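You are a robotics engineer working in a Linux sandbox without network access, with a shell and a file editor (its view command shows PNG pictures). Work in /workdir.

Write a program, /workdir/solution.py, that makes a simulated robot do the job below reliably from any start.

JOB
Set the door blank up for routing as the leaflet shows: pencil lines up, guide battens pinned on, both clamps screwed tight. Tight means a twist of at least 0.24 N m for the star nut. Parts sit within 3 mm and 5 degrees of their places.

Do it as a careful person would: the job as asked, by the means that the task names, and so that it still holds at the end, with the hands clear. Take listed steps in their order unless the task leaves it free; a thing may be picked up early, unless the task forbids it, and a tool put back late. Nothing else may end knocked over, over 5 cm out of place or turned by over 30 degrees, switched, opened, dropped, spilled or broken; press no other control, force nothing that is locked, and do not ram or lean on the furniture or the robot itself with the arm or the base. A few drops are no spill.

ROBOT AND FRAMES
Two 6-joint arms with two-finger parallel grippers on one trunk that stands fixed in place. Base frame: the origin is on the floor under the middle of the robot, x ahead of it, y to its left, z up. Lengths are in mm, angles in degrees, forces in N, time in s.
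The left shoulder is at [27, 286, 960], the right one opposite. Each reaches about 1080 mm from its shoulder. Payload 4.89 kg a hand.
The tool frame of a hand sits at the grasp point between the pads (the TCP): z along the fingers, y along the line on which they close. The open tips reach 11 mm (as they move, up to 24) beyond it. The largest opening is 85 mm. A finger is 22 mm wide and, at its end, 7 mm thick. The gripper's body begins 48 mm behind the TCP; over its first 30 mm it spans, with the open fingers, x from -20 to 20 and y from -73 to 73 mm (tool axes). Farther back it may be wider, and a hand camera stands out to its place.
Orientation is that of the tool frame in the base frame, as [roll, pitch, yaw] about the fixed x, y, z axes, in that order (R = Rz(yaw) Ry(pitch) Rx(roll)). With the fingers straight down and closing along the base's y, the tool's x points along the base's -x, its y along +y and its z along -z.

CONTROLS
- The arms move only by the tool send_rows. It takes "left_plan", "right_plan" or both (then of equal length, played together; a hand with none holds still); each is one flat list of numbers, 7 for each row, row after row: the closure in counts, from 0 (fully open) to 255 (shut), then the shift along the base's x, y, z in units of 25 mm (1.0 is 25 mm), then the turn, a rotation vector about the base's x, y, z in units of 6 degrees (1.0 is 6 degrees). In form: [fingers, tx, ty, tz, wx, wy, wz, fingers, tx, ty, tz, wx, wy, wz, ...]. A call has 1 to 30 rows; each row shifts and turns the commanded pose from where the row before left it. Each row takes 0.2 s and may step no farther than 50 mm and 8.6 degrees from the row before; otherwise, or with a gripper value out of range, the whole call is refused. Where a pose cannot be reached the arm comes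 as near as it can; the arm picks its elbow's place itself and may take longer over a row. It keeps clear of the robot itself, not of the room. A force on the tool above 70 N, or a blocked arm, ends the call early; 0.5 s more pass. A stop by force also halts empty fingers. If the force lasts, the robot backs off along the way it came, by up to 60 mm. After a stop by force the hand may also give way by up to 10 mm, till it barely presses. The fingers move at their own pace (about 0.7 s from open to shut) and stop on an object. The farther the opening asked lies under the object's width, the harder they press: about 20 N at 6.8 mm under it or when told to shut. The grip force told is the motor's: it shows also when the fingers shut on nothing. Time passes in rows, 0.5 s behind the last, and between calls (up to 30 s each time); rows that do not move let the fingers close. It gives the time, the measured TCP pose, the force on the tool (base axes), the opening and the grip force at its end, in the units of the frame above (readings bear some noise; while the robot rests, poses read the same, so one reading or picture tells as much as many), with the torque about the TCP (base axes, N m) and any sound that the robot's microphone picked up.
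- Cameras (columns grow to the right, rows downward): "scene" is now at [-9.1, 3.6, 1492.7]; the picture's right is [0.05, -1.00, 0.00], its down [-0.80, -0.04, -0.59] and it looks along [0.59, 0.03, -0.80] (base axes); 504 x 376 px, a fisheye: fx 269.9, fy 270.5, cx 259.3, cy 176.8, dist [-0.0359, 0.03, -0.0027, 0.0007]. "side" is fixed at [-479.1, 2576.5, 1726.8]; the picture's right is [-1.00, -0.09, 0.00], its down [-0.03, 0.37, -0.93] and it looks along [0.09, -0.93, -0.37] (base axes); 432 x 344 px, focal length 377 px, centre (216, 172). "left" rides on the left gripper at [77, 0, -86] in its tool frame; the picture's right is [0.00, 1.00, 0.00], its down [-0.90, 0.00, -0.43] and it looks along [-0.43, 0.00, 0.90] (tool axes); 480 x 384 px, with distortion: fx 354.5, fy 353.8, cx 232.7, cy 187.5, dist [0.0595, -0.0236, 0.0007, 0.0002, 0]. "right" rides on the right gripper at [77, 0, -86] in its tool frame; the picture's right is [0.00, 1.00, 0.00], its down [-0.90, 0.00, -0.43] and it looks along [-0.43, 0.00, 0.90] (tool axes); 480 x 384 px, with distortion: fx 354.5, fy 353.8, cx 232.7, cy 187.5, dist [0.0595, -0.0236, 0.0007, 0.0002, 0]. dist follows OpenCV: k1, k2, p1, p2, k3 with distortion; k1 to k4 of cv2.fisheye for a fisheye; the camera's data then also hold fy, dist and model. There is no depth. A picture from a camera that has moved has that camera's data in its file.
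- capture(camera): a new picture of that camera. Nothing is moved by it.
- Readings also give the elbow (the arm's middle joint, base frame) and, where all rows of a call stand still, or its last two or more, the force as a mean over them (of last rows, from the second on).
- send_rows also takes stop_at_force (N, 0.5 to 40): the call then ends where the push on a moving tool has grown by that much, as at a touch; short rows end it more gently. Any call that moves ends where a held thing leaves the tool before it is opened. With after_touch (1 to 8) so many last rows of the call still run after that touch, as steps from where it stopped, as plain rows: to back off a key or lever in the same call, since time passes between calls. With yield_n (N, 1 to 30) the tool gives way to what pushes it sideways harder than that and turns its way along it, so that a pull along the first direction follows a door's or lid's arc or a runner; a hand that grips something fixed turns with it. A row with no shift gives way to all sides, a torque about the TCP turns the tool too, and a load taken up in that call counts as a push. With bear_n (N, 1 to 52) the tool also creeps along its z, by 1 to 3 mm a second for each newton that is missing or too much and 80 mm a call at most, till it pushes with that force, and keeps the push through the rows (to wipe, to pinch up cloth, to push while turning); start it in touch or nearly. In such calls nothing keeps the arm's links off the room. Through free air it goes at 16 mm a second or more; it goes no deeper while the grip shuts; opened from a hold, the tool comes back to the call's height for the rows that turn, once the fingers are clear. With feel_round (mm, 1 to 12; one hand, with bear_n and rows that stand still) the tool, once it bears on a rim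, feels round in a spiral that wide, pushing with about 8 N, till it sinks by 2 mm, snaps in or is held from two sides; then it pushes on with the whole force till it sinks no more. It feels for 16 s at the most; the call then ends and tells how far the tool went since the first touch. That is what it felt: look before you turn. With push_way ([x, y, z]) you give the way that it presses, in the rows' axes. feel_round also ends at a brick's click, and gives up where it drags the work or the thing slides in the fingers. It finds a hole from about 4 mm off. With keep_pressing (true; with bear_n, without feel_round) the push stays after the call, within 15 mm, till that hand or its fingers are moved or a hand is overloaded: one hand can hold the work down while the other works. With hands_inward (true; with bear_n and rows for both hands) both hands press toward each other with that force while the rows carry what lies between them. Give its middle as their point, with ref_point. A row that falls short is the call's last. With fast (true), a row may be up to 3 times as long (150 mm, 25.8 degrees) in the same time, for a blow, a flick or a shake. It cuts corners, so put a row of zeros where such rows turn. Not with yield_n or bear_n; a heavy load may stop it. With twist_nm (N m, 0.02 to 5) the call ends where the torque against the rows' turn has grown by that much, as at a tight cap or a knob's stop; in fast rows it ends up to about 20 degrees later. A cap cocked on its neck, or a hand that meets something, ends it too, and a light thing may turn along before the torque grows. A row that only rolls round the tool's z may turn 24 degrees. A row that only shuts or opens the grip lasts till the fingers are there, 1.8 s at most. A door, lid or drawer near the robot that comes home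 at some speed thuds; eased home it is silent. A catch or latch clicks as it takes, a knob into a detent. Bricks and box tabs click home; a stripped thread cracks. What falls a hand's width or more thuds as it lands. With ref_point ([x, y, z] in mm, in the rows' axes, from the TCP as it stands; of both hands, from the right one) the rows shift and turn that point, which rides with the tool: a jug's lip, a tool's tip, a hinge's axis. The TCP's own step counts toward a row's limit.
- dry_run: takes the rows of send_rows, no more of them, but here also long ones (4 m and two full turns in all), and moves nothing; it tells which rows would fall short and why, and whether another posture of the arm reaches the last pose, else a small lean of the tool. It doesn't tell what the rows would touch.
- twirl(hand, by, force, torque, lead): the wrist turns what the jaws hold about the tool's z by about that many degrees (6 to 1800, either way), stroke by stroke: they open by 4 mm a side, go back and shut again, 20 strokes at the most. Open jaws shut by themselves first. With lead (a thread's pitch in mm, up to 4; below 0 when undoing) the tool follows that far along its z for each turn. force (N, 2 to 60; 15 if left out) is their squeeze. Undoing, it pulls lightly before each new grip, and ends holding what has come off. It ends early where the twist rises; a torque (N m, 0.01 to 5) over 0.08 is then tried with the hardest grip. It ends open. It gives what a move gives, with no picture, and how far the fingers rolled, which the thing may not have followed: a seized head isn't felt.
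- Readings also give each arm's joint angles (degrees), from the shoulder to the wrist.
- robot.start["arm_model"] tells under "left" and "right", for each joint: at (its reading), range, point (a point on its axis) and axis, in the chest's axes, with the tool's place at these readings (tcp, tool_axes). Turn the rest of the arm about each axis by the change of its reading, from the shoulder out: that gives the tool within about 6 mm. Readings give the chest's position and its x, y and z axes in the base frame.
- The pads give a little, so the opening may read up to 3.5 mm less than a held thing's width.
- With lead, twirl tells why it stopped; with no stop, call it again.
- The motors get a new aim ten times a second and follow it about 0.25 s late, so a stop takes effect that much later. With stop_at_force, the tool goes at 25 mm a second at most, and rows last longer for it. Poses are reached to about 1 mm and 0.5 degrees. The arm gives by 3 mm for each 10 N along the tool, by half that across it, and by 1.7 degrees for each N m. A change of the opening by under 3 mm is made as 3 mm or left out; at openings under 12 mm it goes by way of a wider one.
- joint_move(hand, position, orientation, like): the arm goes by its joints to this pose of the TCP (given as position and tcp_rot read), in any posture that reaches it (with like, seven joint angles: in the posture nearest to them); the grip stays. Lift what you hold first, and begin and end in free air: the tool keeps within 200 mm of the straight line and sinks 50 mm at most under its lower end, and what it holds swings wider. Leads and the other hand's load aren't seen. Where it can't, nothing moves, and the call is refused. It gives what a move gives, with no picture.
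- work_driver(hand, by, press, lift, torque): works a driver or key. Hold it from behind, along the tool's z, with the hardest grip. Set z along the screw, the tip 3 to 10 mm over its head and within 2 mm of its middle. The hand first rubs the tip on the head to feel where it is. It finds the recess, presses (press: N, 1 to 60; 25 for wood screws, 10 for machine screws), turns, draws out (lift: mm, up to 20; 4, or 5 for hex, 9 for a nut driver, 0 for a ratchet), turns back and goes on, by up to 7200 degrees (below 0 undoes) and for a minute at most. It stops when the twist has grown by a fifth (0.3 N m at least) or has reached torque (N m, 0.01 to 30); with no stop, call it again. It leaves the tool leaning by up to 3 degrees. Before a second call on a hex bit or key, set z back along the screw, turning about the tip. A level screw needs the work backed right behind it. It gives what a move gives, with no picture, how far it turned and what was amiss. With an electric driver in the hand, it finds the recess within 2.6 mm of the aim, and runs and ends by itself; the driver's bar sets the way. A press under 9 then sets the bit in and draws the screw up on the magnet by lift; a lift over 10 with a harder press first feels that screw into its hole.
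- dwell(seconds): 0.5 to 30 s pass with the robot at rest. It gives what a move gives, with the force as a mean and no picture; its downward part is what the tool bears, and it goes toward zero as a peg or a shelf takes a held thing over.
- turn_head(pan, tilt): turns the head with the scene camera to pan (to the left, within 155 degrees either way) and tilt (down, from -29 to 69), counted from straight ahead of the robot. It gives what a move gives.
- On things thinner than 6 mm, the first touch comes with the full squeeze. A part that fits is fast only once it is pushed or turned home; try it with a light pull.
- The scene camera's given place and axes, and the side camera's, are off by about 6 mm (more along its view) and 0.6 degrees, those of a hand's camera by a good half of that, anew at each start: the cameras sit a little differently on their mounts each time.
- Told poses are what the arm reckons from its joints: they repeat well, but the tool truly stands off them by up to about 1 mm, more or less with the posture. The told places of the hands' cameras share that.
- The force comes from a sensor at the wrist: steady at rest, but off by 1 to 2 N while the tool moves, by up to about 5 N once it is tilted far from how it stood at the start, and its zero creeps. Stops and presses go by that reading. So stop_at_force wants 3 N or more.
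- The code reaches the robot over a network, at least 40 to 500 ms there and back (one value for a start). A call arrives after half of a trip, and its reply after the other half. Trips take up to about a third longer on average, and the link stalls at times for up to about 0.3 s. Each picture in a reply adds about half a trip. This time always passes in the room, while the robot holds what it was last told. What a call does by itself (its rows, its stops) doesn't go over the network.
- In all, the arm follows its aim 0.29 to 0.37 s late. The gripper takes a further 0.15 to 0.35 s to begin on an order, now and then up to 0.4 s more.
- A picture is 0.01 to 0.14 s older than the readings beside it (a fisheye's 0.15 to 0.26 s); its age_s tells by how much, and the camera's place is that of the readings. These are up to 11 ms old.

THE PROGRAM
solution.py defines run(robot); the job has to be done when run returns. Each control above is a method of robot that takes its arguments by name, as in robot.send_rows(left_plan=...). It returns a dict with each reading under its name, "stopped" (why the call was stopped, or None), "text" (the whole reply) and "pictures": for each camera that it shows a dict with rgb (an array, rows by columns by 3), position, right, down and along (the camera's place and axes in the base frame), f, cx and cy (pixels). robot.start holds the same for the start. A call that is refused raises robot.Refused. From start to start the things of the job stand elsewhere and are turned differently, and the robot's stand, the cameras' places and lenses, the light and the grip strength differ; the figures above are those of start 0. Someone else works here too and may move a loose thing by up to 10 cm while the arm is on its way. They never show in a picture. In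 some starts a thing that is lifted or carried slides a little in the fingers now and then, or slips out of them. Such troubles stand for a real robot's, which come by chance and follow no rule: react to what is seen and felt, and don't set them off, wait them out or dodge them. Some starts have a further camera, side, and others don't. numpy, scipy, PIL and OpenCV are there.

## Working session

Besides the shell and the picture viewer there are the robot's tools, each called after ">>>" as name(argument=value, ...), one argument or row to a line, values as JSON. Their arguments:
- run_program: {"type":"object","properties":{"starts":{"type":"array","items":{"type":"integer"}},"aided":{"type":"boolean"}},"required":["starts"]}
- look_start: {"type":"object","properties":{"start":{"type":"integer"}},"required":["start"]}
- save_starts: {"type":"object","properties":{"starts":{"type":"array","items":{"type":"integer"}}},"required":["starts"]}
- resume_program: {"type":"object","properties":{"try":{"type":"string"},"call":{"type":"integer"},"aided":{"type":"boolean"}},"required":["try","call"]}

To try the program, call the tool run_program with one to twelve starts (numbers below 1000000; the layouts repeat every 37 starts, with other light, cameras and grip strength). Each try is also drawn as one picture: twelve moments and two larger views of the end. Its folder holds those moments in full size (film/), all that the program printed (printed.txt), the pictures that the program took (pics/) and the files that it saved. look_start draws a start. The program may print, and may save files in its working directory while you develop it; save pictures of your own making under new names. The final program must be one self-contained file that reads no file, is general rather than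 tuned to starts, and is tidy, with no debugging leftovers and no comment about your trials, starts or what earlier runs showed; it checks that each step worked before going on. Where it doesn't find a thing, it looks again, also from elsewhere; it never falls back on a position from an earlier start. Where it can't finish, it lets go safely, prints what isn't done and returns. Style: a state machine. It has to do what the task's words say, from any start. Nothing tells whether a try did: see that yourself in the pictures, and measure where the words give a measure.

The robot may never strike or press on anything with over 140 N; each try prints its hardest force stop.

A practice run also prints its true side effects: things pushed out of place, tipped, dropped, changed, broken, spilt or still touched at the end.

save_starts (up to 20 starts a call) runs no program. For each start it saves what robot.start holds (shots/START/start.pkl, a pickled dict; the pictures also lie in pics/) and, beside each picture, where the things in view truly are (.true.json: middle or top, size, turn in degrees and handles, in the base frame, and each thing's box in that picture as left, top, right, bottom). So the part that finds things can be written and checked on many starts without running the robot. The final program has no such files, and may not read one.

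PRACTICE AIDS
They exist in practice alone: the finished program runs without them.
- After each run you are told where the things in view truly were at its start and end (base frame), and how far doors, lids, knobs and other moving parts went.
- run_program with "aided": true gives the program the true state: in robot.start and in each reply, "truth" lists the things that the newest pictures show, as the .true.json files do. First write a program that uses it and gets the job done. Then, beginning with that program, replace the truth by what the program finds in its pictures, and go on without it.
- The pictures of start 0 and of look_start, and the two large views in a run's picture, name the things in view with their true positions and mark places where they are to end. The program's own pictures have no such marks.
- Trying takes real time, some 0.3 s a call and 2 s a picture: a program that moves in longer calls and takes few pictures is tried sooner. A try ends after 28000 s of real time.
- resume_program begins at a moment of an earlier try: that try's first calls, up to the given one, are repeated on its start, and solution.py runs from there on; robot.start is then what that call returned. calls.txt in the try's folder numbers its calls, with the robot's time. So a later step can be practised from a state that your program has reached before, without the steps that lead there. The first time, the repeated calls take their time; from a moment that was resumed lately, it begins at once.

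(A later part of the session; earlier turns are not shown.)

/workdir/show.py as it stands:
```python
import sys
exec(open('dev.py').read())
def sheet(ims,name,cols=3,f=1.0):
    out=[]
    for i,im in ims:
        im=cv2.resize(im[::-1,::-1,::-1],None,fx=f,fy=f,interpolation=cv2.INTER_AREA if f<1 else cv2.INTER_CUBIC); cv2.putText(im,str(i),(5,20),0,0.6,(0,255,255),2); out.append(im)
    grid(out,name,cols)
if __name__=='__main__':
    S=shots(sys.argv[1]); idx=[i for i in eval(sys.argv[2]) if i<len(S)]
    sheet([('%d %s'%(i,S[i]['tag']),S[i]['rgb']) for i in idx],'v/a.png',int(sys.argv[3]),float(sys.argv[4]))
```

>>> run_program(
  starts=[1,14,16,18,19,20,21,23,25,27,30,31],
  aided=true,
)

```text
start 1: the program ran to its end; ended at 1227 s after 468 calls; force stops 0; side effects: none; picture: runs/027_start1/film.png
truly, at the start (base frame, mm): door blank middle [892.0, 293.0, 768.0], turned 1.0 degrees; guide pin middle [615.0, 257.0, 747.0], turned -142.0 degrees; guide pin middle [751.0, 475.0, 747.0], turned -150.0 degrees; guide pin middle [704.0, 258.0, 747.0], turned 154.0 degrees; guide pin middle [634.0, 431.0, 747.0], turned -124.0 degrees; backing strip middle [678.0, 87.0, 749.0], turned -95.0 degrees; long guide batten middle [845.0, -265.0, 748.0], turned -3.0 degrees; short guide batten middle [974.0, -399.0, 748.0], turned -88.0 degrees; clamp bar middle [755.0, -572.0, 746.0], turned 66.0 degrees; backing strip middle [665.0, -197.0, 749.0], turned -88.0 degrees; long guide batten middle [922.0, -338.0, 748.0], turned 6.0 degrees; short guide batten middle [976.0, -451.0, 748.0], turned -96.0 degrees; clamp bar middle [970.0, -530.0, 746.0], turned -103.0 degrees; star nut middle [713.0, -373.0, 750.0], turned 104.0 degrees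; star nut middle [724.0, -491.0, 750.0], turned 114.0 degrees; guide pin block middle [670.0, 315.0, 751.0], turned -90.0 degrees
truly, at the end (base frame, mm): door blank middle [840.0, -40.0, 779.0], turned 90.0 degrees; guide pin middle [914.0, -148.0, 795.0], turned 71.0 degrees; guide pin middle [766.0, 68.0, 795.0], turned 32.0 degrees; guide pin middle [913.0, 68.0, 795.0], turned 75.0 degrees; backing strip middle [783.0, -41.0, 764.0], turned -90.0 degrees; long guide batten middle [767.0, -41.0, 793.0], turned 90.0 degrees; short guide batten middle [840.0, -149.0, 793.0], turned -90.0 degrees; clamp bar middle [840.0, 105.0, 807.0], turned -90.0 degrees; backing strip middle [896.0, -41.0, 764.0], turned -90.0 degrees; long guide batten middle [913.0, -40.0, 793.0], turned 90.0 degrees; short guide batten middle [839.0, 68.0, 793.0], turned -90.0 degrees; clamp bar middle [841.0, -187.0, 807.0], turned 90.0 degrees; star nut middle [840.0, 106.0, 823.0], turned 125.0 degrees; star nut middle [840.0, -186.0, 823.0], turned 73.0 degrees
truly, parts that move: green box right inner wall turns from 90 (shut) to 0 (open) degrees: 0 at the start, 0 to 0 on the way, 0 at the end; green box right outer wall turns from 90 (shut) to 0 (open) degrees: -0 at the start, -0 to -0 on the way, -0 at the end
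seated 15 calls 468 real 1929 [] caught 0

start 14: the program ran to its end; ended at 1226 s after 460 calls; force stops 0; side effects: none; picture: runs/027_start14/film.png
truly, at the start (base frame, mm): door blank middle [856.0, 262.0, 768.0], turned 3.0 degrees; guide pin middle [728.0, 480.0, 747.0], turned 174.0 degrees; guide pin middle [770.0, 418.0, 747.0], turned -160.0 degrees; guide pin middle [680.0, 418.0, 747.0], turned 115.0 degrees; guide pin middle [621.0, 248.0, 747.0], turned 51.0 degrees; backing strip middle [674.0, 88.0, 749.0], turned -89.0 degrees; long guide batten middle [858.0, -268.0, 748.0], turned 10.0 degrees; short guide batten middle [610.0, -369.0, 748.0], turned 1.0 degrees; clamp bar middle [707.0, -441.0, 746.0], turned 11.0 degrees; backing strip middle [668.0, -202.0, 749.0], turned -91.0 degrees; long guide batten middle [837.0, -337.0, 748.0], turned -2.0 degrees; short guide batten middle [967.0, -516.0, 748.0], turned 29.0 degrees; clamp bar middle [726.0, -541.0, 746.0], turned -38.0 degrees; star nut middle [664.0, -381.0, 750.0], turned 10.0 degrees; star nut middle [863.0, -433.0, 750.0], turned 53.0 degrees; guide pin block middle [670.0, 315.0, 751.0], turned -90.0 degrees
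truly, at the end (base frame, mm): door blank middle [840.0, -40.0, 779.0], turned 90.0 degrees; guide pin middle [767.0, -148.0, 795.0], turned 50.0 degrees; guide pin middle [913.0, -148.0, 795.0], turned 80.0 degrees; guide pin middle [913.0, 68.0, 795.0], turned 65.0 degrees; guide pin middle [767.0, 68.0, 795.0], turned 75.0 degrees; backing strip middle [783.0, -41.0, 764.0], turned -90.0 degrees; long guide batten middle [768.0, -41.0, 793.0], turned 90.0 degrees; short guide batten middle [840.0, -148.0, 793.0], turned 90.0 degrees; clamp bar middle [840.0, -186.0, 807.0], turned 90.0 degrees; backing strip middle [896.0, -40.0, 764.0], turned -90.0 degrees; long guide batten middle [913.0, -40.0, 793.0], turned 90.0 degrees; short guide batten middle [841.0, 68.0, 793.0], turned 90.0 degrees; clamp bar middle [840.0, 105.0, 807.0], turned 90.0 degrees; star nut middle [840.0, -186.0, 823.0], turned -32.0 degrees; star nut middle [840.0, 106.0, 823.0], turned 73.0 degrees
truly, parts that move: green box right inner wall turns from 90 (shut) to 0 (open) degrees: 0 at the start, 0 to 0 on the way, 0 at the end
seated 15 calls 460 real 1906 [] caught 0

start 16: the program ran to its end; ended at 1461 s after 543 calls; force stops 0; side effects: none; picture: runs/027_start16/film.png
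truly, at the start (base frame, mm): door blank middle [851.0, 249.0, 768.0], turned 2.0 degrees; guide pin middle [617.0, 171.0, 747.0], turned 105.0 degrees; guide pin middle [704.0, 465.0, 747.0], turned 54.0 degrees; guide pin middle [805.0, 430.0, 747.0], turned -6.0 degrees; guide pin middle [610.0, 120.0, 747.0], turned -168.0 degrees; backing strip middle [681.0, 107.0, 749.0], turned -88.0 degrees; long guide batten middle [896.0, -266.0, 748.0], turned -2.0 degrees; short guide batten middle [978.0, -93.0, 748.0], turned -171.0 degrees; clamp bar middle [673.0, -528.0, 746.0], turned 168.0 degrees; backing strip middle [682.0, -170.0, 749.0], turned -87.0 degrees; long guide batten middle [929.0, -323.0, 748.0], turned -2.0 degrees; short guide batten middle [1012.0, -413.0, 748.0], turned 110.0 degrees; clamp bar middle [961.0, -519.0, 746.0], turned 12.0 degrees; star nut middle [729.0, -348.0, 750.0], turned 11.0 degrees; star nut middle [753.0, -525.0, 750.0], turned -172.0 degrees; guide pin block middle [670.0, 315.0, 751.0], turned -90.0 degrees
truly, at the end (base frame, mm): door blank middle [840.0, -40.0, 779.0], turned 90.0 degrees; guide pin middle [914.0, -148.0, 795.0], turned 71.0 degrees; guide pin middle [913.0, 68.0, 795.0], turned 77.0 degrees; guide pin middle [767.0, 67.0, 795.0], turned 77.0 degrees; guide pin middle [767.0, -149.0, 795.0], turned 108.0 degrees; backing strip middle [897.0, -41.0, 764.0], turned 90.0 degrees; long guide batten middle [767.0, -40.0, 793.0], turned 90.0 degrees; short guide batten middle [840.0, -148.0, 793.0], turned 90.0 degrees; clamp bar middle [841.0, 105.0, 807.0], turned -90.0 degrees; backing strip middle [784.0, -41.0, 764.0], turned -90.0 degrees; long guide batten middle [914.0, -40.0, 793.0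], turned 90.0 degrees; short guide batten middle [841.0, 68.0, 793.0], turned 90.0 degrees; clamp bar middle [839.0, -187.0, 807.0], turned 90.0 degrees; star nut middle [840.0, 106.0, 823.0], turned 9.0 degrees; star nut middle [840.0, -186.0, 823.0], turned -159.0 degrees
truly, parts that move: green box right inner wall turns from 90 (shut) to 0 (open) degrees: 0 at the start, 0 to 0 on the way, 0 at the end
seated 15 calls 543 real 2261 ['the backing strip slipped out ;', 'the short batten slipped out ;', 'the star nut has moved ;'] caught 0

start 18: the program ran to its end; ended at 1490 s after 506 calls; force stops 0; side effects: none; picture: runs/027_start18/film.png
truly, at the start (base frame, mm): door blank middle [934.0, 291.0, 768.0], turned -8.0 degrees; guide pin middle [756.0, 235.0, 747.0], turned -151.0 degrees; guide pin middle [968.0, 137.0, 747.0], turned 7.0 degrees; guide pin middle [677.0, 441.0, 747.0], turned 112.0 degrees; backing strip middle [654.0, 100.0, 749.0], turned -88.0 degrees; long guide batten middle [904.0, -250.0, 748.0], turned 3.0 degrees; short guide batten middle [981.0, -443.0, 748.0], turned 93.0 degrees; clamp bar middle [778.0, -413.0, 746.0], turned -74.0 degrees; backing strip middle [653.0, -167.0, 749.0], turned -88.0 degrees; long guide batten middle [880.0, -335.0, 748.0], turned 3.0 degrees; short guide batten middle [887.0, -559.0, 748.0], turned 116.0 degrees; clamp bar middle [665.0, -374.0, 746.0], turned 154.0 degrees; star nut middle [700.0, -519.0, 750.0], turned -96.0 degrees; star nut middle [759.0, -538.0, 750.0], turned 36.0 degrees; guide pin block middle [670.0, 315.0, 751.0], turned -90.0 degrees
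truly, at the end (base frame, mm): door blank middle [840.0, -40.0, 779.0], turned -90.0 degrees; guide pin middle [767.0, -148.0, 795.0], turned 11.0 degrees; guide pin middle [913.0, 68.0, 795.0], turned 71.0 degrees; guide pin middle [767.0, 68.0, 795.0], turned 58.0 degrees; guide pin middle [913.0, -148.0, 795.0], turned 68.0 degrees; backing strip middle [897.0, -40.0, 764.0], turned -90.0 degrees; long guide batten middle [767.0, -40.0, 793.0], turned 90.0 degrees; short guide batten middle [840.0, 68.0, 793.0], turned 90.0 degrees; clamp bar middle [840.0, -186.0, 807.0], turned 90.0 degrees; backing strip middle [783.0, -40.0, 764.0], turned -90.0 degrees; long guide batten middle [913.0, -40.0, 793.0], turned 90.0 degrees; short guide batten middle [840.0, -148.0, 793.0], turned -90.0 degrees; clamp bar middle [840.0, 106.0, 807.0], turned 90.0 degrees; star nut middle [840.0, 106.0, 823.0], turned -47.0 degrees; star nut middle [840.0, -186.0, 823.0], turned 83.0 degrees
truly, parts that move: green box right inner wall turns from 90 (shut) to 0 (open) degrees: 0 at the start, 0 to 0 on the way, 0 at the end
seated 15 calls 506 real 2191 ['the clamp bar slipped out ;'] caught 0

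start 19: the program ran to its end; ended at 493 s after 167 calls; force stops 0; side effects: none; picture: runs/027_start19/film.png
truly, at the start (base frame, mm): door blank middle [933.0, 287.0, 768.0], turned 6.0 degrees; guide pin middle [613.0, 150.0, 747.0], turned -136.0 degrees; guide pin middle [787.0, 169.0, 747.0], turned 73.0 degrees; guide pin middle [776.0, 434.0, 747.0], turned 179.0 degrees; guide pin middle [721.0, 321.0, 747.0], turned 157.0 degrees; backing strip middle [686.0, 93.0, 749.0], turned -84.0 degrees; long guide batten middle [833.0, -258.0, 748.0], turned 3.0 degrees; short guide batten middle [909.0, -373.0, 748.0], turned -91.0 degrees; clamp bar middle [664.0, -343.0, 746.0], turned 0.0 degrees; backing strip middle [652.0, -166.0, 749.0], turned -90.0 degrees; long guide batten middle [862.0, -326.0, 748.0], turned 3.0 degrees; short guide batten middle [919.0, -435.0, 748.0], turned -77.0 degrees; clamp bar middle [706.0, -475.0, 746.0], turned -106.0 degrees; star nut middle [781.0, -412.0, 750.0], turned 58.0 degrees; star nut middle [896.0, -539.0, 750.0], turned -94.0 degrees; guide pin block middle [670.0, 315.0, 751.0], turned -90.0 degrees
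truly, at the end (base frame, mm): door blank middle [933.0, 287.0, 768.0], turned 6.0 degrees; guide pin middle [787.0, 169.0, 747.0], turned 73.0 degrees; backing strip middle [703.0, 9.0, 768.0], turned -88.0 degrees; long guide batten middle [833.0, -258.0, 748.0], turned 3.0 degrees; short guide batten middle [909.0, -373.0, 748.0], turned -91.0 degrees; clamp bar middle [664.0, -343.0, 746.0], turned 0.0 degrees; backing strip middle [897.0, -40.0, 764.0], turned -90.0 degrees; long guide batten middle [862.0, -326.0, 748.0], turned 3.0 degrees; short guide batten middle [919.0, -435.0, 748.0], turned -77.0 degrees; clamp bar middle [706.0, -475.0, 746.0], turned -106.0 degrees; star nut middle [781.0, -412.0, 750.0], turned 58.0 degrees; star nut middle [896.0, -539.0, 750.0], turned -94.0 degrees
truly, parts that move: green box right inner wall turns from 90 (shut) to 0 (open) degrees: 0 at the start, 0 to 0 on the way, 0 at the end; green box right wall top turns from 90 (shut) to 0 (open) degrees: 0 at the start, 0 to 0 on the way, 0 at the end
Gave up: a backing strip was not found
Not done: 1 x backing strip
Not done: 1 x door blank
Not done: 2 x long batten
Not done: 2 x short batten
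Not done: 4 x guide pin
Not done: 2 x clamp bar
Not done: 2 x star nut
seated 1 calls 167 real 790 ['the backing strip has moved ;', 'the left arm was stopped on its way ;', 'the backing strip was not found again ;', 'a backing strip was not found ;', 'a backing strip was not found ;', 'a backing strip was not found ;'] caught 0

start 20: the program ran to its end; ended at 1185 s after 442 calls; force stops 0; side effects: none; picture: runs/027_start20/film.png
truly, at the start (base frame, mm): door blank middle [943.0, 351.0, 768.0], turned -17.0 degrees; guide pin middle [621.0, 301.0, 747.0], turned 78.0 degrees; guide pin middle [659.0, 463.0, 747.0], turned 135.0 degrees; guide pin middle [773.0, 324.0, 747.0], turned 161.0 degrees; guide pin middle [623.0, 434.0, 747.0], turned -172.0 degrees; backing strip middle [674.0, 133.0, 749.0], turned -99.0 degrees; long guide batten middle [875.0, -211.0, 748.0], turned 6.0 degrees; short guide batten middle [948.0, -362.0, 748.0], turned -82.0 degrees; clamp bar middle [761.0, -502.0, 746.0], turned 126.0 degrees; backing strip middle [661.0, -202.0, 749.0], turned -94.0 degrees; long guide batten middle [883.0, -277.0, 748.0], turned 7.0 degrees; short guide batten middle [1019.0, -459.0, 748.0], turned 70.0 degrees; clamp bar middle [836.0, -490.0, 746.0], turned -101.0 degrees; star nut middle [646.0, -450.0, 750.0], turned 93.0 degrees; star nut middle [651.0, -367.0, 750.0], turned -37.0 degrees; guide pin block middle [688.0, 354.0, 751.0], turned -96.0 degrees
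truly, at the end (base frame, mm): door blank middle [840.0, 9.0, 779.0], turned -90.0 degrees; guide pin middle [913.0, -98.0, 795.0], turned 72.0 degrees; guide pin middle [767.0, 117.0, 795.0], turned 69.0 degrees; guide pin middle [914.0, 118.0, 795.0], turned -126.0 degrees; backing strip middle [783.0, 9.0, 764.0], turned -90.0 degrees; long guide batten middle [767.0, 10.0, 793.0], turned 90.0 degrees; short guide batten middle [840.0, 118.0, 793.0], turned -90.0 degrees; clamp bar middle [839.0, 155.0, 807.0], turned -90.0 degrees; backing strip middle [897.0, 10.0, 764.0], turned -90.0 degrees; long guide batten middle [913.0, 10.0, 793.0], turned 90.0 degrees; short guide batten middle [841.0, -98.0, 793.0], turned 90.0 degrees; clamp bar middle [839.0, -137.0, 807.0], turned -90.0 degrees; star nut middle [840.0, -136.0, 823.0], turned 88.0 degrees; star nut middle [840.0, 156.0, 823.0], turned 29.0 degrees
truly, parts that move: green box right inner wall turns from 90 (shut) to 0 (open) degrees: 0 at the start, 0 to 0 on the way, 0 at the end
seated 15 calls 442 real 1858 [] caught 0

start 21: the program ran to its end; ended at 1751 s after 567 calls; force stops 0; side effects: none; picture: runs/027_start21/film.png
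truly, at the start (base frame, mm): door blank middle [922.0, 286.0, 768.0], turned -5.0 degrees; guide pin middle [752.0, 470.0, 747.0], turned -155.0 degrees; guide pin middle [730.0, 416.0, 747.0], turned -58.0 degrees; guide pin middle [611.0, 279.0, 747.0], turned 161.0 degrees; guide pin middle [756.0, 353.0, 747.0], turned -84.0 degrees; backing strip middle [642.0, 107.0, 749.0], turned -90.0 degrees; long guide batten middle [839.0, -261.0, 748.0], turned -4.0 degrees; short guide batten middle [899.0, -388.0, 748.0], turned -88.0 degrees; clamp bar middle [687.0, -524.0, 746.0], turned -74.0 degrees; backing strip middle [670.0, -170.0, 749.0], turned -90.0 degrees; long guide batten middle [877.0, -333.0, 748.0], turned 6.0 degrees; short guide batten middle [1085.0, -456.0, 748.0], turned -60.0 degrees; clamp bar middle [806.0, -454.0, 746.0], turned 40.0 degrees; star nut middle [641.0, -330.0, 750.0], turned -21.0 degrees; guide pin block middle [670.0, 315.0, 751.0], turned -90.0 degrees
truly, at the end (base frame, mm): door blank middle [840.0, -40.0, 779.0], turned -90.0 degrees; guide pin middle [913.0, -148.0, 793.0], turned 73.0 degrees; guide pin middle [913.0, 68.0, 795.0], turned 79.0 degrees; guide pin middle [767.0, 68.0, 795.0], turned 33.0 degrees; backing strip middle [896.0, -40.0, 764.0], turned -90.0 degrees; long guide batten middle [767.0, -41.0, 793.0], turned 90.0 degrees; short guide batten middle [840.0, 68.0, 793.0], turned -90.0 degrees; clamp bar middle [840.0, -186.0, 803.0], turned 90.0 degrees; backing strip middle [783.0, -40.0, 764.0], turned -90.0 degrees; long guide batten middle [913.0, -41.0, 793.0], turned 90.0 degrees; short guide batten middle [666.0, -160.0, 748.0], turned 0.0 degrees; clamp bar middle [840.0, 106.0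, 807.0], turned -90.0 degrees; star nut middle [840.0, 106.0, 823.0], turned -46.0 degrees; star nut middle [840.0, -186.0, 821.0], turned -38.0 degrees
truly, parts that move: green box right inner wall turns from 90 (shut) to 0 (open) degrees: 0 at the start, 0 to 0 on the way, 0 at the end; green box right outer wall turns from 90 (shut) to 0 (open) degrees: -0 at the start, -0 to -0 on the way, -0 at the end
seated 15 calls 567 real 2606 ['the long batten has moved ;', 'the short batten has moved ;'] caught 0

start 23: the program ran to its end; ended at 1491 s after 520 calls; force stops 0; side effects: none; picture: runs/027_start23/film.png
truly, at the start (base frame, mm): door blank middle [899.0, 306.0, 768.0], turned -9.0 degrees; guide pin middle [726.0, 101.0, 747.0], turned -11.0 degrees; guide pin middle [683.0, 235.0, 747.0], turned 76.0 degrees; guide pin middle [744.0, 486.0, 747.0], turned 163.0 degrees; guide pin middle [620.0, 338.0, 747.0], turned -89.0 degrees; backing strip middle [649.0, 88.0, 749.0], turned -91.0 degrees; long guide batten middle [842.0, -259.0, 748.0], turned -5.0 degrees; short guide batten middle [917.0, -466.0, 748.0], turned -114.0 degrees; clamp bar middle [703.0, -419.0, 746.0], turned 72.0 degrees; backing strip middle [653.0, -225.0, 749.0], turned -88.0 degrees; long guide batten middle [867.0, -360.0, 748.0], turned 2.0 degrees; short guide batten middle [792.0, -523.0, 748.0], turned 175.0 degrees; clamp bar middle [885.0, -574.0, 746.0], turned 148.0 degrees; star nut middle [629.0, -423.0, 750.0], turned 91.0 degrees; star nut middle [717.0, -538.0, 750.0], turned 127.0 degrees; guide pin block middle [697.0, 339.0, 751.0], turned -81.0 degrees
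truly, at the end (base frame, mm): door blank middle [841.0, -40.0, 779.0], turned -90.0 degrees; guide pin middle [767.0, 68.0, 795.0], turned 58.0 degrees; guide pin middle [914.0, 67.0, 795.0], turned -100.0 degrees; guide pin middle [914.0, -148.0, 795.0], turned 90.0 degrees; backing strip middle [897.0, -41.0, 764.0], turned -90.0 degrees; long guide batten middle [767.0, -40.0, 793.0], turned 90.0 degrees; short guide batten middle [840.0, 68.0, 793.0], turned -90.0 degrees; clamp bar middle [840.0, 105.0, 807.0], turned 90.0 degrees; backing strip middle [783.0, -41.0, 764.0], turned -90.0 degrees; long guide batten middle [913.0, -40.0, 793.0], turned 90.0 degrees; short guide batten middle [841.0, -148.0, 793.0], turned -90.0 degrees; clamp bar middle [840.0, -187.0, 807.0], turned -90.0 degrees; star nut middle [840.0, 106.0, 823.0], turned 126.0 degrees; star nut middle [840.0, -186.0, 823.0], turned 135.0 degrees
truly, parts that move: green box right inner wall turns from 90 (shut) to 0 (open) degrees: 0 at the start, 0 to 0 on the way, 0 at the end
seated 15 calls 520 real 2257 ['the grip on the guide pin missed ;', 'the grip on the guide pin missed ;', 'the grip on the guide pin missed ;'] caught 0

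start 25: the program ran to its end; ended at 1273 s after 484 calls; force stops 0; side effects: none; picture: runs/027_start25/film.png
truly, at the start (base frame, mm): door blank middle [887.0, 318.0, 768.0], turned -4.0 degrees; guide pin middle [727.0, 103.0, 747.0], turned 4.0 degrees; guide pin middle [782.0, 452.0, 747.0], turned -75.0 degrees; guide pin middle [727.0, 268.0, 747.0], turned -153.0 degrees; guide pin middle [737.0, 499.0, 747.0], turned -174.0 degrees; backing strip middle [670.0, 95.0, 749.0], turned -90.0 degrees; long guide batten middle [861.0, -278.0, 748.0], turned 2.0 degrees; short guide batten middle [927.0, -379.0, 748.0], turned -89.0 degrees; clamp bar middle [689.0, -502.0, 746.0], turned -162.0 degrees; backing strip middle [669.0, -223.0, 749.0], turned -83.0 degrees; long guide batten middle [908.0, -330.0, 748.0], turned -1.0 degrees; short guide batten middle [934.0, -502.0, 748.0], turned -50.0 degrees; clamp bar middle [769.0, -425.0, 746.0], turned -90.0 degrees; star nut middle [822.0, -441.0, 750.0], turned -50.0 degrees; star nut middle [701.0, -383.0, 750.0], turned -87.0 degrees; guide pin block middle [670.0, 315.0, 751.0], turned -90.0 degrees
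truly, at the end (base frame, mm): door blank middle [840.0, -41.0, 779.0], turned -90.0 degrees; guide pin middle [767.0, 68.0, 795.0], turned 62.0 degrees; guide pin middle [767.0, -148.0, 795.0], turned 26.0 degrees; guide pin middle [913.0, -149.0, 795.0], turned 44.0 degrees; guide pin middle [914.0, 67.0, 795.0], turned 53.0 degrees; backing strip middle [784.0, -40.0, 764.0], turned -90.0 degrees; long guide batten middle [767.0, -40.0, 793.0], turned 90.0 degrees; short guide batten middle [840.0, 68.0, 793.0], turned -90.0 degrees; clamp bar middle [839.0, 107.0, 807.0], turned 90.0 degrees; backing strip middle [897.0, -41.0, 764.0], turned -90.0 degrees; long guide batten middle [914.0, -41.0, 793.0], turned 90.0 degrees; short guide batten middle [840.0, -148.0, 793.0], turned 90.0 degrees; clamp bar middle [839.0, -187.0, 807.0], turned 90.0 degrees; star nut middle [840.0, -186.0, 823.0], turned -90.0 degrees; star nut middle [840.0, 106.0, 823.0], turned -48.0 degrees
truly, parts that move: green box right inner wall turns from 90 (shut) to 0 (open) degrees: 0 at the start, 0 to 0 on the way, 0 at the end
seated 15 calls 484 real 2044 ['the backing strip has moved ;'] caught 0

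start 27: the program ran to its end; ended at 1348 s after 535 calls; force stops 0; side effects: none; picture: runs/027_start27/film.png
truly, at the start (base frame, mm): door blank middle [871.0, 289.0, 768.0], turned -2.0 degrees; guide pin middle [847.0, 166.0, 747.0], turned -102.0 degrees; guide pin middle [728.0, 433.0, 747.0], turned 83.0 degrees; guide pin middle [743.0, 483.0, 747.0], turned 66.0 degrees; guide pin middle [707.0, 356.0, 747.0], turned 36.0 degrees; backing strip middle [691.0, 90.0, 749.0], turned -88.0 degrees; long guide batten middle [842.0, -251.0, 748.0], turned -2.0 degrees; short guide batten middle [995.0, -450.0, 748.0], turned -120.0 degrees; clamp bar middle [698.0, -399.0, 746.0], turned -82.0 degrees; backing strip middle [664.0, -178.0, 749.0], turned -87.0 degrees; long guide batten middle [857.0, -317.0, 748.0], turned -3.0 degrees; short guide batten middle [728.0, -554.0, 748.0], turned -52.0 degrees; clamp bar middle [824.0, -408.0, 746.0], turned -91.0 degrees; star nut middle [768.0, -449.0, 750.0], turned 112.0 degrees; star nut middle [605.0, -533.0, 750.0], turned 127.0 degrees; guide pin block middle [670.0, 315.0, 751.0], turned -90.0 degrees
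truly, at the end (base frame, mm): door blank middle [840.0, -40.0, 779.0], turned -90.0 degrees; guide pin middle [767.0, 68.0, 795.0], turned -99.0 degrees; guide pin middle [913.0, -148.0, 795.0], turned 67.0 degrees; guide pin middle [913.0, 68.0, 795.0], turned 65.0 degrees; guide pin middle [767.0, -149.0, 795.0], turned 78.0 degrees; backing strip middle [783.0, -40.0, 764.0], turned -90.0 degrees; long guide batten middle [767.0, -40.0, 793.0], turned 90.0 degrees; short guide batten middle [841.0, 68.0, 793.0], turned -90.0 degrees; clamp bar middle [840.0, 105.0, 807.0], turned 90.0 degrees; backing strip middle [897.0, -41.0, 764.0], turned -90.0 degrees; long guide batten middle [913.0, -40.0, 793.0], turned 90.0 degrees; short guide batten middle [840.0, -148.0, 793.0], turned 90.0 degrees; clamp bar middle [840.0, -186.0, 807.0], turned 90.0 degrees; star nut middle [840.0, 106.0, 823.0], turned 134.0 degrees; star nut middle [840.0, -186.0, 823.0], turned 148.0 degrees
truly, parts that move: green box right inner wall turns from 90 (shut) to 0 (open) degrees: 0 at the start, 0 to 0 on the way, 0 at the end
seated 15 calls 535 real 2155 ['the backing strip has moved ;', 'the left arm was stopped on its way ;', 'the left arm was stopped on its way ;'] caught 0

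start 30: the program ran to its end; ended at 1382 s after 513 calls; force stops 0; side effects: none; picture: runs/027_start30/film.png
truly, at the start (base frame, mm): door blank middle [860.0, 236.0, 768.0], turned -16.0 degrees; guide pin middle [736.0, 410.0, 747.0], turned -91.0 degrees; guide pin middle [634.0, 385.0, 747.0], turned 17.0 degrees; guide pin middle [725.0, 82.0, 747.0], turned 10.0 degrees; backing strip middle [654.0, 94.0, 749.0], turned -94.0 degrees; long guide batten middle [883.0, -262.0, 748.0], turned 11.0 degrees; short guide batten middle [986.0, -407.0, 748.0], turned -83.0 degrees; clamp bar middle [761.0, -502.0, 746.0], turned 24.0 degrees; backing strip middle [671.0, -230.0, 749.0], turned -98.0 degrees; long guide batten middle [877.0, -337.0, 748.0], turned 0.0 degrees; short guide batten middle [842.0, -471.0, 748.0], turned 175.0 degrees; clamp bar middle [693.0, -396.0, 746.0], turned 14.0 degrees; star nut middle [627.0, -463.0, 750.0], turned -145.0 degrees; star nut middle [934.0, -516.0, 750.0], turned -9.0 degrees; guide pin block middle [670.0, 315.0, 751.0], turned -90.0 degrees; blank rest middle [860.0, 236.0, 751.0], turned -16.0 degrees
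truly, at the end (base frame, mm): door blank middle [841.0, -41.0, 779.0], turned -90.0 degrees; guide pin middle [914.0, -148.0, 795.0], turned 53.0 degrees; guide pin middle [768.0, -149.0, 795.0], turned 59.0 degrees; guide pin middle [914.0, 68.0, 795.0], turned 59.0 degrees; guide pin middle [767.0, 68.0, 795.0], turned 81.0 degrees; backing strip middle [897.0, -41.0, 764.0], turned -90.0 degrees; long guide batten middle [767.0, -40.0, 793.0], turned 90.0 degrees; short guide batten middle [841.0, 68.0, 793.0], turned -90.0 degrees; clamp bar middle [840.0, -187.0, 807.0], turned 90.0 degrees; backing strip middle [783.0, -41.0, 764.0], turned -90.0 degrees; long guide batten middle [913.0, -40.0, 793.0], turned 90.0 degrees; short guide batten middle [840.0, -148.0, 793.0], turned -90.0 degrees; clamp bar middle [840.0, 105.0, 807.0], turned 90.0 degrees; star nut middle [840.0, 106.0, 823.0], turned -117.0 degrees; star nut middle [840.0, -186.0, 823.0], turned 17.0 degrees
truly, parts that move: green box right inner wall turns from 90 (shut) to 0 (open) degrees: 0 at the start, 0 to 0 on the way, 0 at the end
seated 15 calls 513 real 2191 ['the right arm was stopped on its way ;'] caught 2

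start 31: the program ran to its end; ended at 1603 s after 600 calls; force stops 0; side effects: none; picture: runs/027_start31/film.png
truly, at the start (base frame, mm): door blank middle [896.0, 302.0, 768.0], turned 10.0 degrees; guide pin middle [881.0, 165.0, 747.0], turned -92.0 degrees; guide pin middle [724.0, 337.0, 747.0], turned -139.0 degrees; guide pin middle [612.0, 256.0, 747.0], turned 43.0 degrees; guide pin middle [953.0, 100.0, 747.0], turned 160.0 degrees; backing strip middle [649.0, 90.0, 749.0], turned -93.0 degrees; long guide batten middle [912.0, -537.0, 748.0], turned 1.0 degrees; short guide batten middle [890.0, -388.0, 748.0], turned -90.0 degrees; clamp bar middle [703.0, -511.0, 746.0], turned 121.0 degrees; backing strip middle [674.0, -240.0, 749.0], turned -94.0 degrees; long guide batten middle [927.0, -324.0, 748.0], turned 177.0 degrees; short guide batten middle [883.0, -470.0, 748.0], turned -97.0 degrees; clamp bar middle [763.0, -450.0, 746.0], turned -88.0 degrees; star nut middle [759.0, -339.0, 750.0], turned -69.0 degrees; star nut middle [629.0, -494.0, 750.0], turned -120.0 degrees; guide pin block middle [670.0, 315.0, 751.0], turned -90.0 degrees
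truly, at the end (base frame, mm): door blank middle [841.0, -40.0, 779.0], turned 90.0 degrees; guide pin middle [913.0, 68.0, 795.0], turned 58.0 degrees; guide pin middle [913.0, -148.0, 795.0], turned 56.0 degrees; guide pin middle [767.0, 68.0, 795.0], turned 79.0 degrees; backing strip middle [897.0, -40.0, 764.0], turned -90.0 degrees; long guide batten middle [767.0, -40.0, 793.0], turned 90.0 degrees; short guide batten middle [841.0, -148.0, 793.0], turned -90.0 degrees; clamp bar middle [840.0, 105.0, 807.0], turned -90.0 degrees; backing strip middle [783.0, -39.0, 764.0], turned -90.0 degrees; long guide batten middle [914.0, -40.0, 793.0], turned -90.0 degrees; short guide batten middle [841.0, 68.0, 793.0], turned -90.0 degrees; clamp bar middle [840.0, -186.0, 807.0], turned 90.0 degrees; star nut middle [840.0, 106.0, 823.0], turned -52.0 degrees; star nut middle [840.0, -186.0, 823.0], turned -164.0 degrees
seated 15 calls 600 real 2508 ['the right arm was stopped on its way ;', 'the grip on the guide pin missed ;', 'the grip on the guide pin missed ;', 'the left arm was stopped on its way ;', 'the guide pin has moved ;', 'the guide pin has moved ;', 'the guide pin has moved ;'] caught 0
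```

```bash
cd /workdir; cut -c1-1000 runs/027_start19/log.txt | tail -n +3 | head -8; echo; echo == 21; grep -n 'short batten at' runs/027_start21/log.txt | cut -c1-1000; echo; grep -ho '[A-Za-z]* \[[^]]*\]\[[^]]*\] \[[^;]*; SETBACK the [a-z]* arm was stopped\|[^;]*; SETBACK the [a-z]* arm was stopped' runs/027_*/log.txt | cut -c1-400
```

```text
[choose@58] left backing strip at (686.6, 92.8, 740.7; yaw 96.15, lean 0.00) 0 [-83.85 8. 0. ] cost 1.4 (-57.0, 0.0, 0.0; yaw 90.00, lean 0.00); [approach] #22; #23; SETBACK the backing strip has moved ; [recover] 
[choose@65] left backing strip at (686.3, 92.4, 740.1; yaw 96.22, lean 0.00) 0 [-83.78 8. 0. ] cost 1.2 (-57.0, 0.0, 0.0; yaw 90.00, lean 0.00); [approach] #24; 
[choose@67] right backing strip at (676.2, 63.9, 739.9; yaw 95.70, lean 0.00) 0 [95.7 8. 0. ] cost 1.1 (-57.0, 0.0, 0.0; yaw 90.00, lean 0.00); [approach] #25; #26; backing strip at (676.1, 64.1, 739.7; yaw 95.72, lean 0.00) [1.28 -0.72 -0.05] [-84.28 8. 0. ] 74.00; [grasp] at [0.4 -0.1 0. ][-0.1 -0.01 -0.12]; width 56.00 [-0.2 0.5 0.2]; [carry] #27; in hand [-0.1 0.1 -0. ][0.07 0.01 -0.07] 1.00; stopped in row 9 (left hand): the held thing left the tool; the commanded pose is now the measured one [-0.4 -0.5 1.7][0.17 0.2 0.22] []; SETBACK the left arm was stopped on its way ; [recover] FELL (785.3, -41.0, 809.1; yaw -89.80, lean 0.26); [check] #28; #29; SIGHT backing strip 0 [-0.1 0.3 -4.6][-0.2 -0.02 0.08] [0.31]; #30; #31; SIGHT backing strip 0 [0.6 1.4 -4.3][3.63 -0.19 0.11] [0.36 0.32]; #32; #33; SIGHT backing strip 0 [0.1 -0. -0.5][-0.56 -0.06 0.01] [0.36]; SETBACK the backing strip was not found again ; [recover] 
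[choose@94] [search] #34; #35; #36; #37; #38; #39; #40; #41; 740.43 -659.00 596.00 15; #42; #43; SETBACK a backing strip was not found ; [recover] 
[choose@117] [search] #44; #45; #46; #47; #48; #49; #50; #51; 740.43 -659.00 596.00 15; #52; #53; SETBACK a backing strip was not found ; [recover] 
[choose@140] [search] #54; #55; #56; #57; #58; #59; #60; #61; 740.43 -659.00 596.00 15; #62; #63; SETBACK a backing strip was not found ; [recover] 
[choose@165] [give_up] [park] [report]

== 21
9:[choose@166] right short batten at (899.3, -388.3, 740.0; yaw 1.72, lean 0.00) 0 [1.72 -0. 0. ] cost 0.5 (0.0, 108.0, 30.0; yaw 0.00, lean 0.00); [approach] #54; #55; SETBACK the short batten has moved ; [recover] 
10:[choose@173] right short batten at (899.0, -388.3, 740.2; yaw 1.82, lean 0.00) 0 [1.82 8. 0. ] cost 0.7 (0.0, 108.0, 30.0; yaw 0.00, lean 0.00); [approach] #56; 
11:[choose@175] right short batten at (988.8, -398.4, 740.1; yaw 2.97, lean 0.00) 0 [2.97 8. 0. ] cost 0.7 (0.0, 108.0, 30.0; yaw 0.00, lean 0.00); [approach] #57; #58; short batten at (989.0, -398.9, 740.5; yaw 3.04, lean 0.00) [0.19 -0.26 0.04] [3.04 8. 0. ] 42.00; [grasp] at [-0.1 -0.2 -0.4][-0.21 0.19 -0.26]; width 23.90 [0.1 0.4 -0.3]; [carry] #59; in hand [0.3 0.3 -0.6][0.08 -0.15 0.34] 1.00; [seat] #60; in hand [-0.4 -0.2 -0.4][-0.08 0.6 -0.16] 0.95; jig [0.2 0.3 -0.2][0. 0. 0.01] 0.91; 6 True [0. -0. 0.1][-0.11 -0.15 0.33] [0.1 0.3 -1.1]; 0 True [-0.2 -0.6 -0.3][-0.11 -0.05 -0.17] [-0.3 0.6 -0.7]; #61; in hand [0.2 -0.1 -0.1][0.03 0.32 -0.29] 1.00; miss [0.94 -0.38 -1.06] [1.01 -0.15 -0.58]; [release] [check] #62; #63; SIGHT short batten 0 [0.8 0.3 -1. ][-0.05 -0.2 -0.1 ] [0.91]; SIGHT long batten 0 [0.9 -0.3 -0.2][-0.16 -1.11 -0.09] [0.96]; SIGHT long batten 0 [-0.4 -0.2 -0.3][0.04 -0.72 -0. ] [0.95]; 
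12:[choose@199] right short batten at (1084.6, -455.7, 740.4; yaw 30.33, lean 0.00) 0 [30.33 15. -7. ] cost 8.3 None; [approach] #64; #65; short batten at (1084.9, -455.6, 740.9; yaw 30.33, lean 0.00) [-0.08 -0.13 0.4 ] [30.33 15. -7. ] 32.00; [grasp] at [0.1 0.4 -0.1][0.13 -0.04 0.3 ]; width 24.90 [-0.1 0.8 1. ]; [lay_down] 
13:[choose@213] right short batten at (665.9, -199.7, 740.0; yaw 90.00, lean 0.00) 0 [90. -0. 0.] cost 0.6 (0.0, -108.0, 30.0; yaw 0.00, lean 0.00); [approach] #66; #67; short batten at (665.9, -199.6, 740.1; yaw 89.17, lean 0.00) [0.16 0.12 0.09] [89.17 -0. 0. ] 42.00; [grasp] at [0.1 -0.3 -0.3][-0.2 0.3 0.33]; width 23.90 [-0.6 -0.2 0.2]; [carry] #68; in hand [-0.3 -0.2 -0.7][0.22 0.02 0.34] 0.97; [seat] #69; in hand [-0.3 -0.3 0.2][-0.05 0.07 -0.3 ] 0.94; jig [-0.3 -0. 0.1][0. 0. 0.08] 0.94; 6 True [-0.3 -0.4 -0.4][-0.13 0.05 0.13] [-0.1 0.1 -0.9]; 0 True [-0.3 0.1 -0.5][0.07 -0.15 0.03] [0.3 -0.2 -0.2]; #70; in hand [0.1 -0. 0.2][-0.04 -0.33 -0. ] 0.98; miss [0.77 0.28 -1.4 ] [0.87 0.65 -0.74]; [release] [check] #71; #72; SIGHT short batten 0 [0.3 0.6 -1.3][-0.5 -0.63 0.13] [0.93]; SIGHT long batten 0 [1.3 1.3 -1.1][0.38 -1.25 0.16] [0.87]; KNOCKED 2.09; SIGHT long batten 0 [-0.5 0.9 -2.5][0.86 -1.6 -0.05] [1.]; 
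14:[choose@237] right short batten at (839.7, -147.8, 785.7; yaw 0.11, lean 0.00) 0 [0.11 -0. 0. ] cost 3.5 None; [approach] #73; #74; short batten at (839.8, -147.1, 785.5; yaw 0.17, lean 0.00) [0.16 0.61 -0.29] [0.17 -0. 0. ] 42.00; [grasp] at [0.5 0.5 0.4][0.1 -0.2 -0.07]; width 23.90 [-0.5 -0.3 0.2]; [lay_down] 
15:[choose@250] right short batten at (839.8, 68.6, 785.5; yaw 0.04, lean 0.00) 0 [0.04 -0. 0. ] cost 3.2 None; [approach] #75; #76; short batten at (840.6, 68.4, 785.1; yaw 0.00, lean 0.00) [0.27 -0.37 0.02] [0. -0. 0.] 42.00; [grasp] at [-0.4 0.7 -0.4][0.1 -0. -0.1]; width 23.90 [-0.6 -1. 0.6]; [lay_down] 
17:[choose@285] right short batten at (665.9, 80.3, 740.0; yaw 90.00, lean 0.00) 0 [90. -0. 0.] cost 0.6 (0.0, 108.0, 30.0; yaw 0.00, lean 0.00); [approach] #84; #85; short batten at (667.1, 80.2, 740.1; yaw 89.97, lean 0.00) [0.35 0.05 0.1 ] [89.97 -0. 0. ] 42.00; [grasp] at [-0.6 -0.3 -0.2][-0. 0.1 0.13]; width 23.90 [-0.4 -0.2 -0.1]; [carry] #86; in hand [0. 0.5 -0.8][0.16 0. -0.16] 0.95; [seat] #87; in hand [-0.6 -0.2 0.3][-0.09 0.59 -0.15] 0.98; jig [-0.2 -0.1 -0.2][0. 0. -0.08] 0.95; 6 True [0.1 -0.1 -0.1][0.01 -0.16 -0.15] [-0.2 0.3 -0.3]; 0 True [-0.1 -0.1 -0.3][0.01 0.14 0.15] [-0.1 0.5 -0.1]; #88; in hand [0.3 0.1 0.1][0.01 -0.29 0.13] 0.99; miss [1.15 -0.34 -0.8 ] [1.25 -0.19 0.18]; [release] [check] #89; #90; SIGHT short batten 0 [0.7 -0.2 -0.8][0.43 -0. 0.07] [0.87]; SIGHT long batten 0 [-0.5 -0.7 -0.5][-0.42 -0.57 0.06] [0.86]; SIGHT long batten 0 [0.6 -0.6 -0.3][0.07 -1. 0.11] [0.89]; 

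 the commanded pose is now the measured one [-0.4 -0.5 1.7][0.17 0.2 0.22] []; SETBACK the left arm was stopped
 the commanded pose is now the measured one [-21.9 27.8 6.9][2.74 24.38 27.25] []; SETBACK the left arm was stopped
 the commanded pose is now the measured one [11.9 69.9 -28.7][53.87 36.63 -63.6 ] []; SETBACK the left arm was stopped
 the commanded pose is now the measured one [-1.7 -9.6 0. ][-0.1 0.1 -1.2] []; SETBACK the right arm was stopped
 the commanded pose is now the measured one [171.3 -171. 15.1][0.18 -0.11 -61. ] []; SETBACK the right arm was stopped
 the commanded pose is now the measured one [-68.2 248.4 -37.7][-14.43 78.7 86.6 ] []; SETBACK the left arm was stopped
```

```bash
cd /workdir && sed -n '16p;18,19p' runs/027_start21/log.txt | cut -c1-1100; grep -c . runs/027_start21/log.txt; python3 show.py runs/027_start19 '[28,29,30,31,42,43]' 3 0.9
```

```text
[choose@263] right long batten at (913.7, -38.6, 784.5; yaw 90.11, lean 1.31) 0 [90.29 8.37 -1.27] cost 0.9 (73.0, 0.0, 30.0; yaw 90.00, lean 0.00); [approach] #77; #78; long batten at (914.1, -39.1, 784.5; yaw 90.03, lean 1.31) [0.07 0.29 -0.38] [90.21 8.37 -1.27] 42.00; [grasp] at [-0.1 -0.8 0.3][0.13 0.07 0.3 ]; width 23.90 [-0.9 0.1 -0.4]; [carry] #79; in hand [0.4 0.1 0.4][-0.47 0.13 -0.37] 0.84; [seat] #80; in hand [-0. -0. 0.1][0.06 0.01 0.02] 0.88; jig [0.6 -0.1 0.1][0. 0. 0.05] 0.70; 0.50 True [-0. 0.6 0.2][-0.01 -0.15 -0.06] [0. 0.3 -0.7]; #81; in hand [-0.1 0.5 -0.3][0.45 0.08 0.04] 0.87; miss [-0.06 -0.84 -1.18] [0.1 -0.15 0.15]; [release] [check] #82; #83; SIGHT long batten 0 [0.2 -0.6 -0.2][0.12 -0.13 0.11] [0.94]; SIGHT long batten 0 [-0.5 0.4 0.5][0.43 0.64 -0.15] [0.98]; SIGHT short batten 0 [-174.2 -10.6 -45.8][0. 0. 90.39] [0.37 0.84]; 
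[choose@309] left guide pin at (749.1, 475.1, 746.9; yaw 113.16, lean 90.00) 0 [113.16 -45. -0. ] cost 0.2 (73.0, -108.0, 46.0; yaw 0.00, lean 0.00); [approach] #91; #92; guide pin at (749.8, 475.7, 746.8; yaw 114.12, lean 90.00) [-0.03 0.36 -0.07] [114.12 -45. -0. ] 32; [grasp] at [0.4 0.4 -0.4][-0.02 0.3 -0.1 ]; width 14.10 [-0.5 -0.3 0.8]; [carry] [insert] #93; in hand [-0.1 0. -0.4][-0.01 0.6 -0. ] 0.92; jig [-0.1 -0.1 0.1][0. 0. -0.05] 0.95; 0 True [-0.3 -0.3 -0.6][-0.15 -0.41 0.08] [-0.5 0.8 -0.8]; #94; in hand [-0.1 -0. -0. ][0.35 0.48 0.02] 0.95; miss [-0.27 -0.46 -0.52] [-0.13 -0.37 -0.45]; [release] [push_home] pushed True [0.28 -0.23 -2.81] [-0.6 0.4 3. ]; [check] #95; #96; SIGHT guide pin 0 [-0.5 -0.2 -0.9][-0.33 -0.63 0. ] [0.89 0.89 0.9 0.9 0.39 0.39]; SIGHT long batten 0 [0. -0.4 0.1][0.09 -0.15 0.02] [0.99]; 
[choose@338] left guide pin at (724.6, 413.1, 746.9; yaw -148.78, lean 90.00) 0 [-148.78 -45. 0. ] cost 0.6 (73.0, 108.0, 46.0; yaw 0.00, lean 0.00); [approach] #97; #98; guide pin at (725.1, 413.0, 746.8; yaw -148.46, lean 90.00) [0.11 -0.18 -0.03] [-148.46 -45. 0. ] 32; [grasp] at [-0.1 0.4 -0.1][0.16 -0.13 -0.27]; width 14.10 [1. 2. -1.4]; [carry] [insert] #99; in hand [0. -0. -0.3][0.05 0.12 -0. ] 0.92; jig [0.2 -0.1 0.5][0. 0. 0.02] 0.81; 0 True [-0.1 0.1 0. ][-0.25 -0.3 0.04] [-0.1 1.1 -0.6]; #100; in hand [-0. -0.1 -0. ][0.25 0.3 0.01] 0.81; miss [-0.08 -0.17 0.09] [-0.03 -0.1 0.12]; [release] [push_home] pushed True [0.22 0.04 -1.16] [-0.2 1.2 4.6]; [check] #101; #102; SIGHT guide pin 0 [0.1 -0.2 0.2][-0.01 0.15 0. ] [1. 1. 1. 1. 0.92 0.92]; SIGHT short batten 0 [0.5 -0.6 -0.2][-0.03 -0.55 -0.06] [0.98]; 
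29
```

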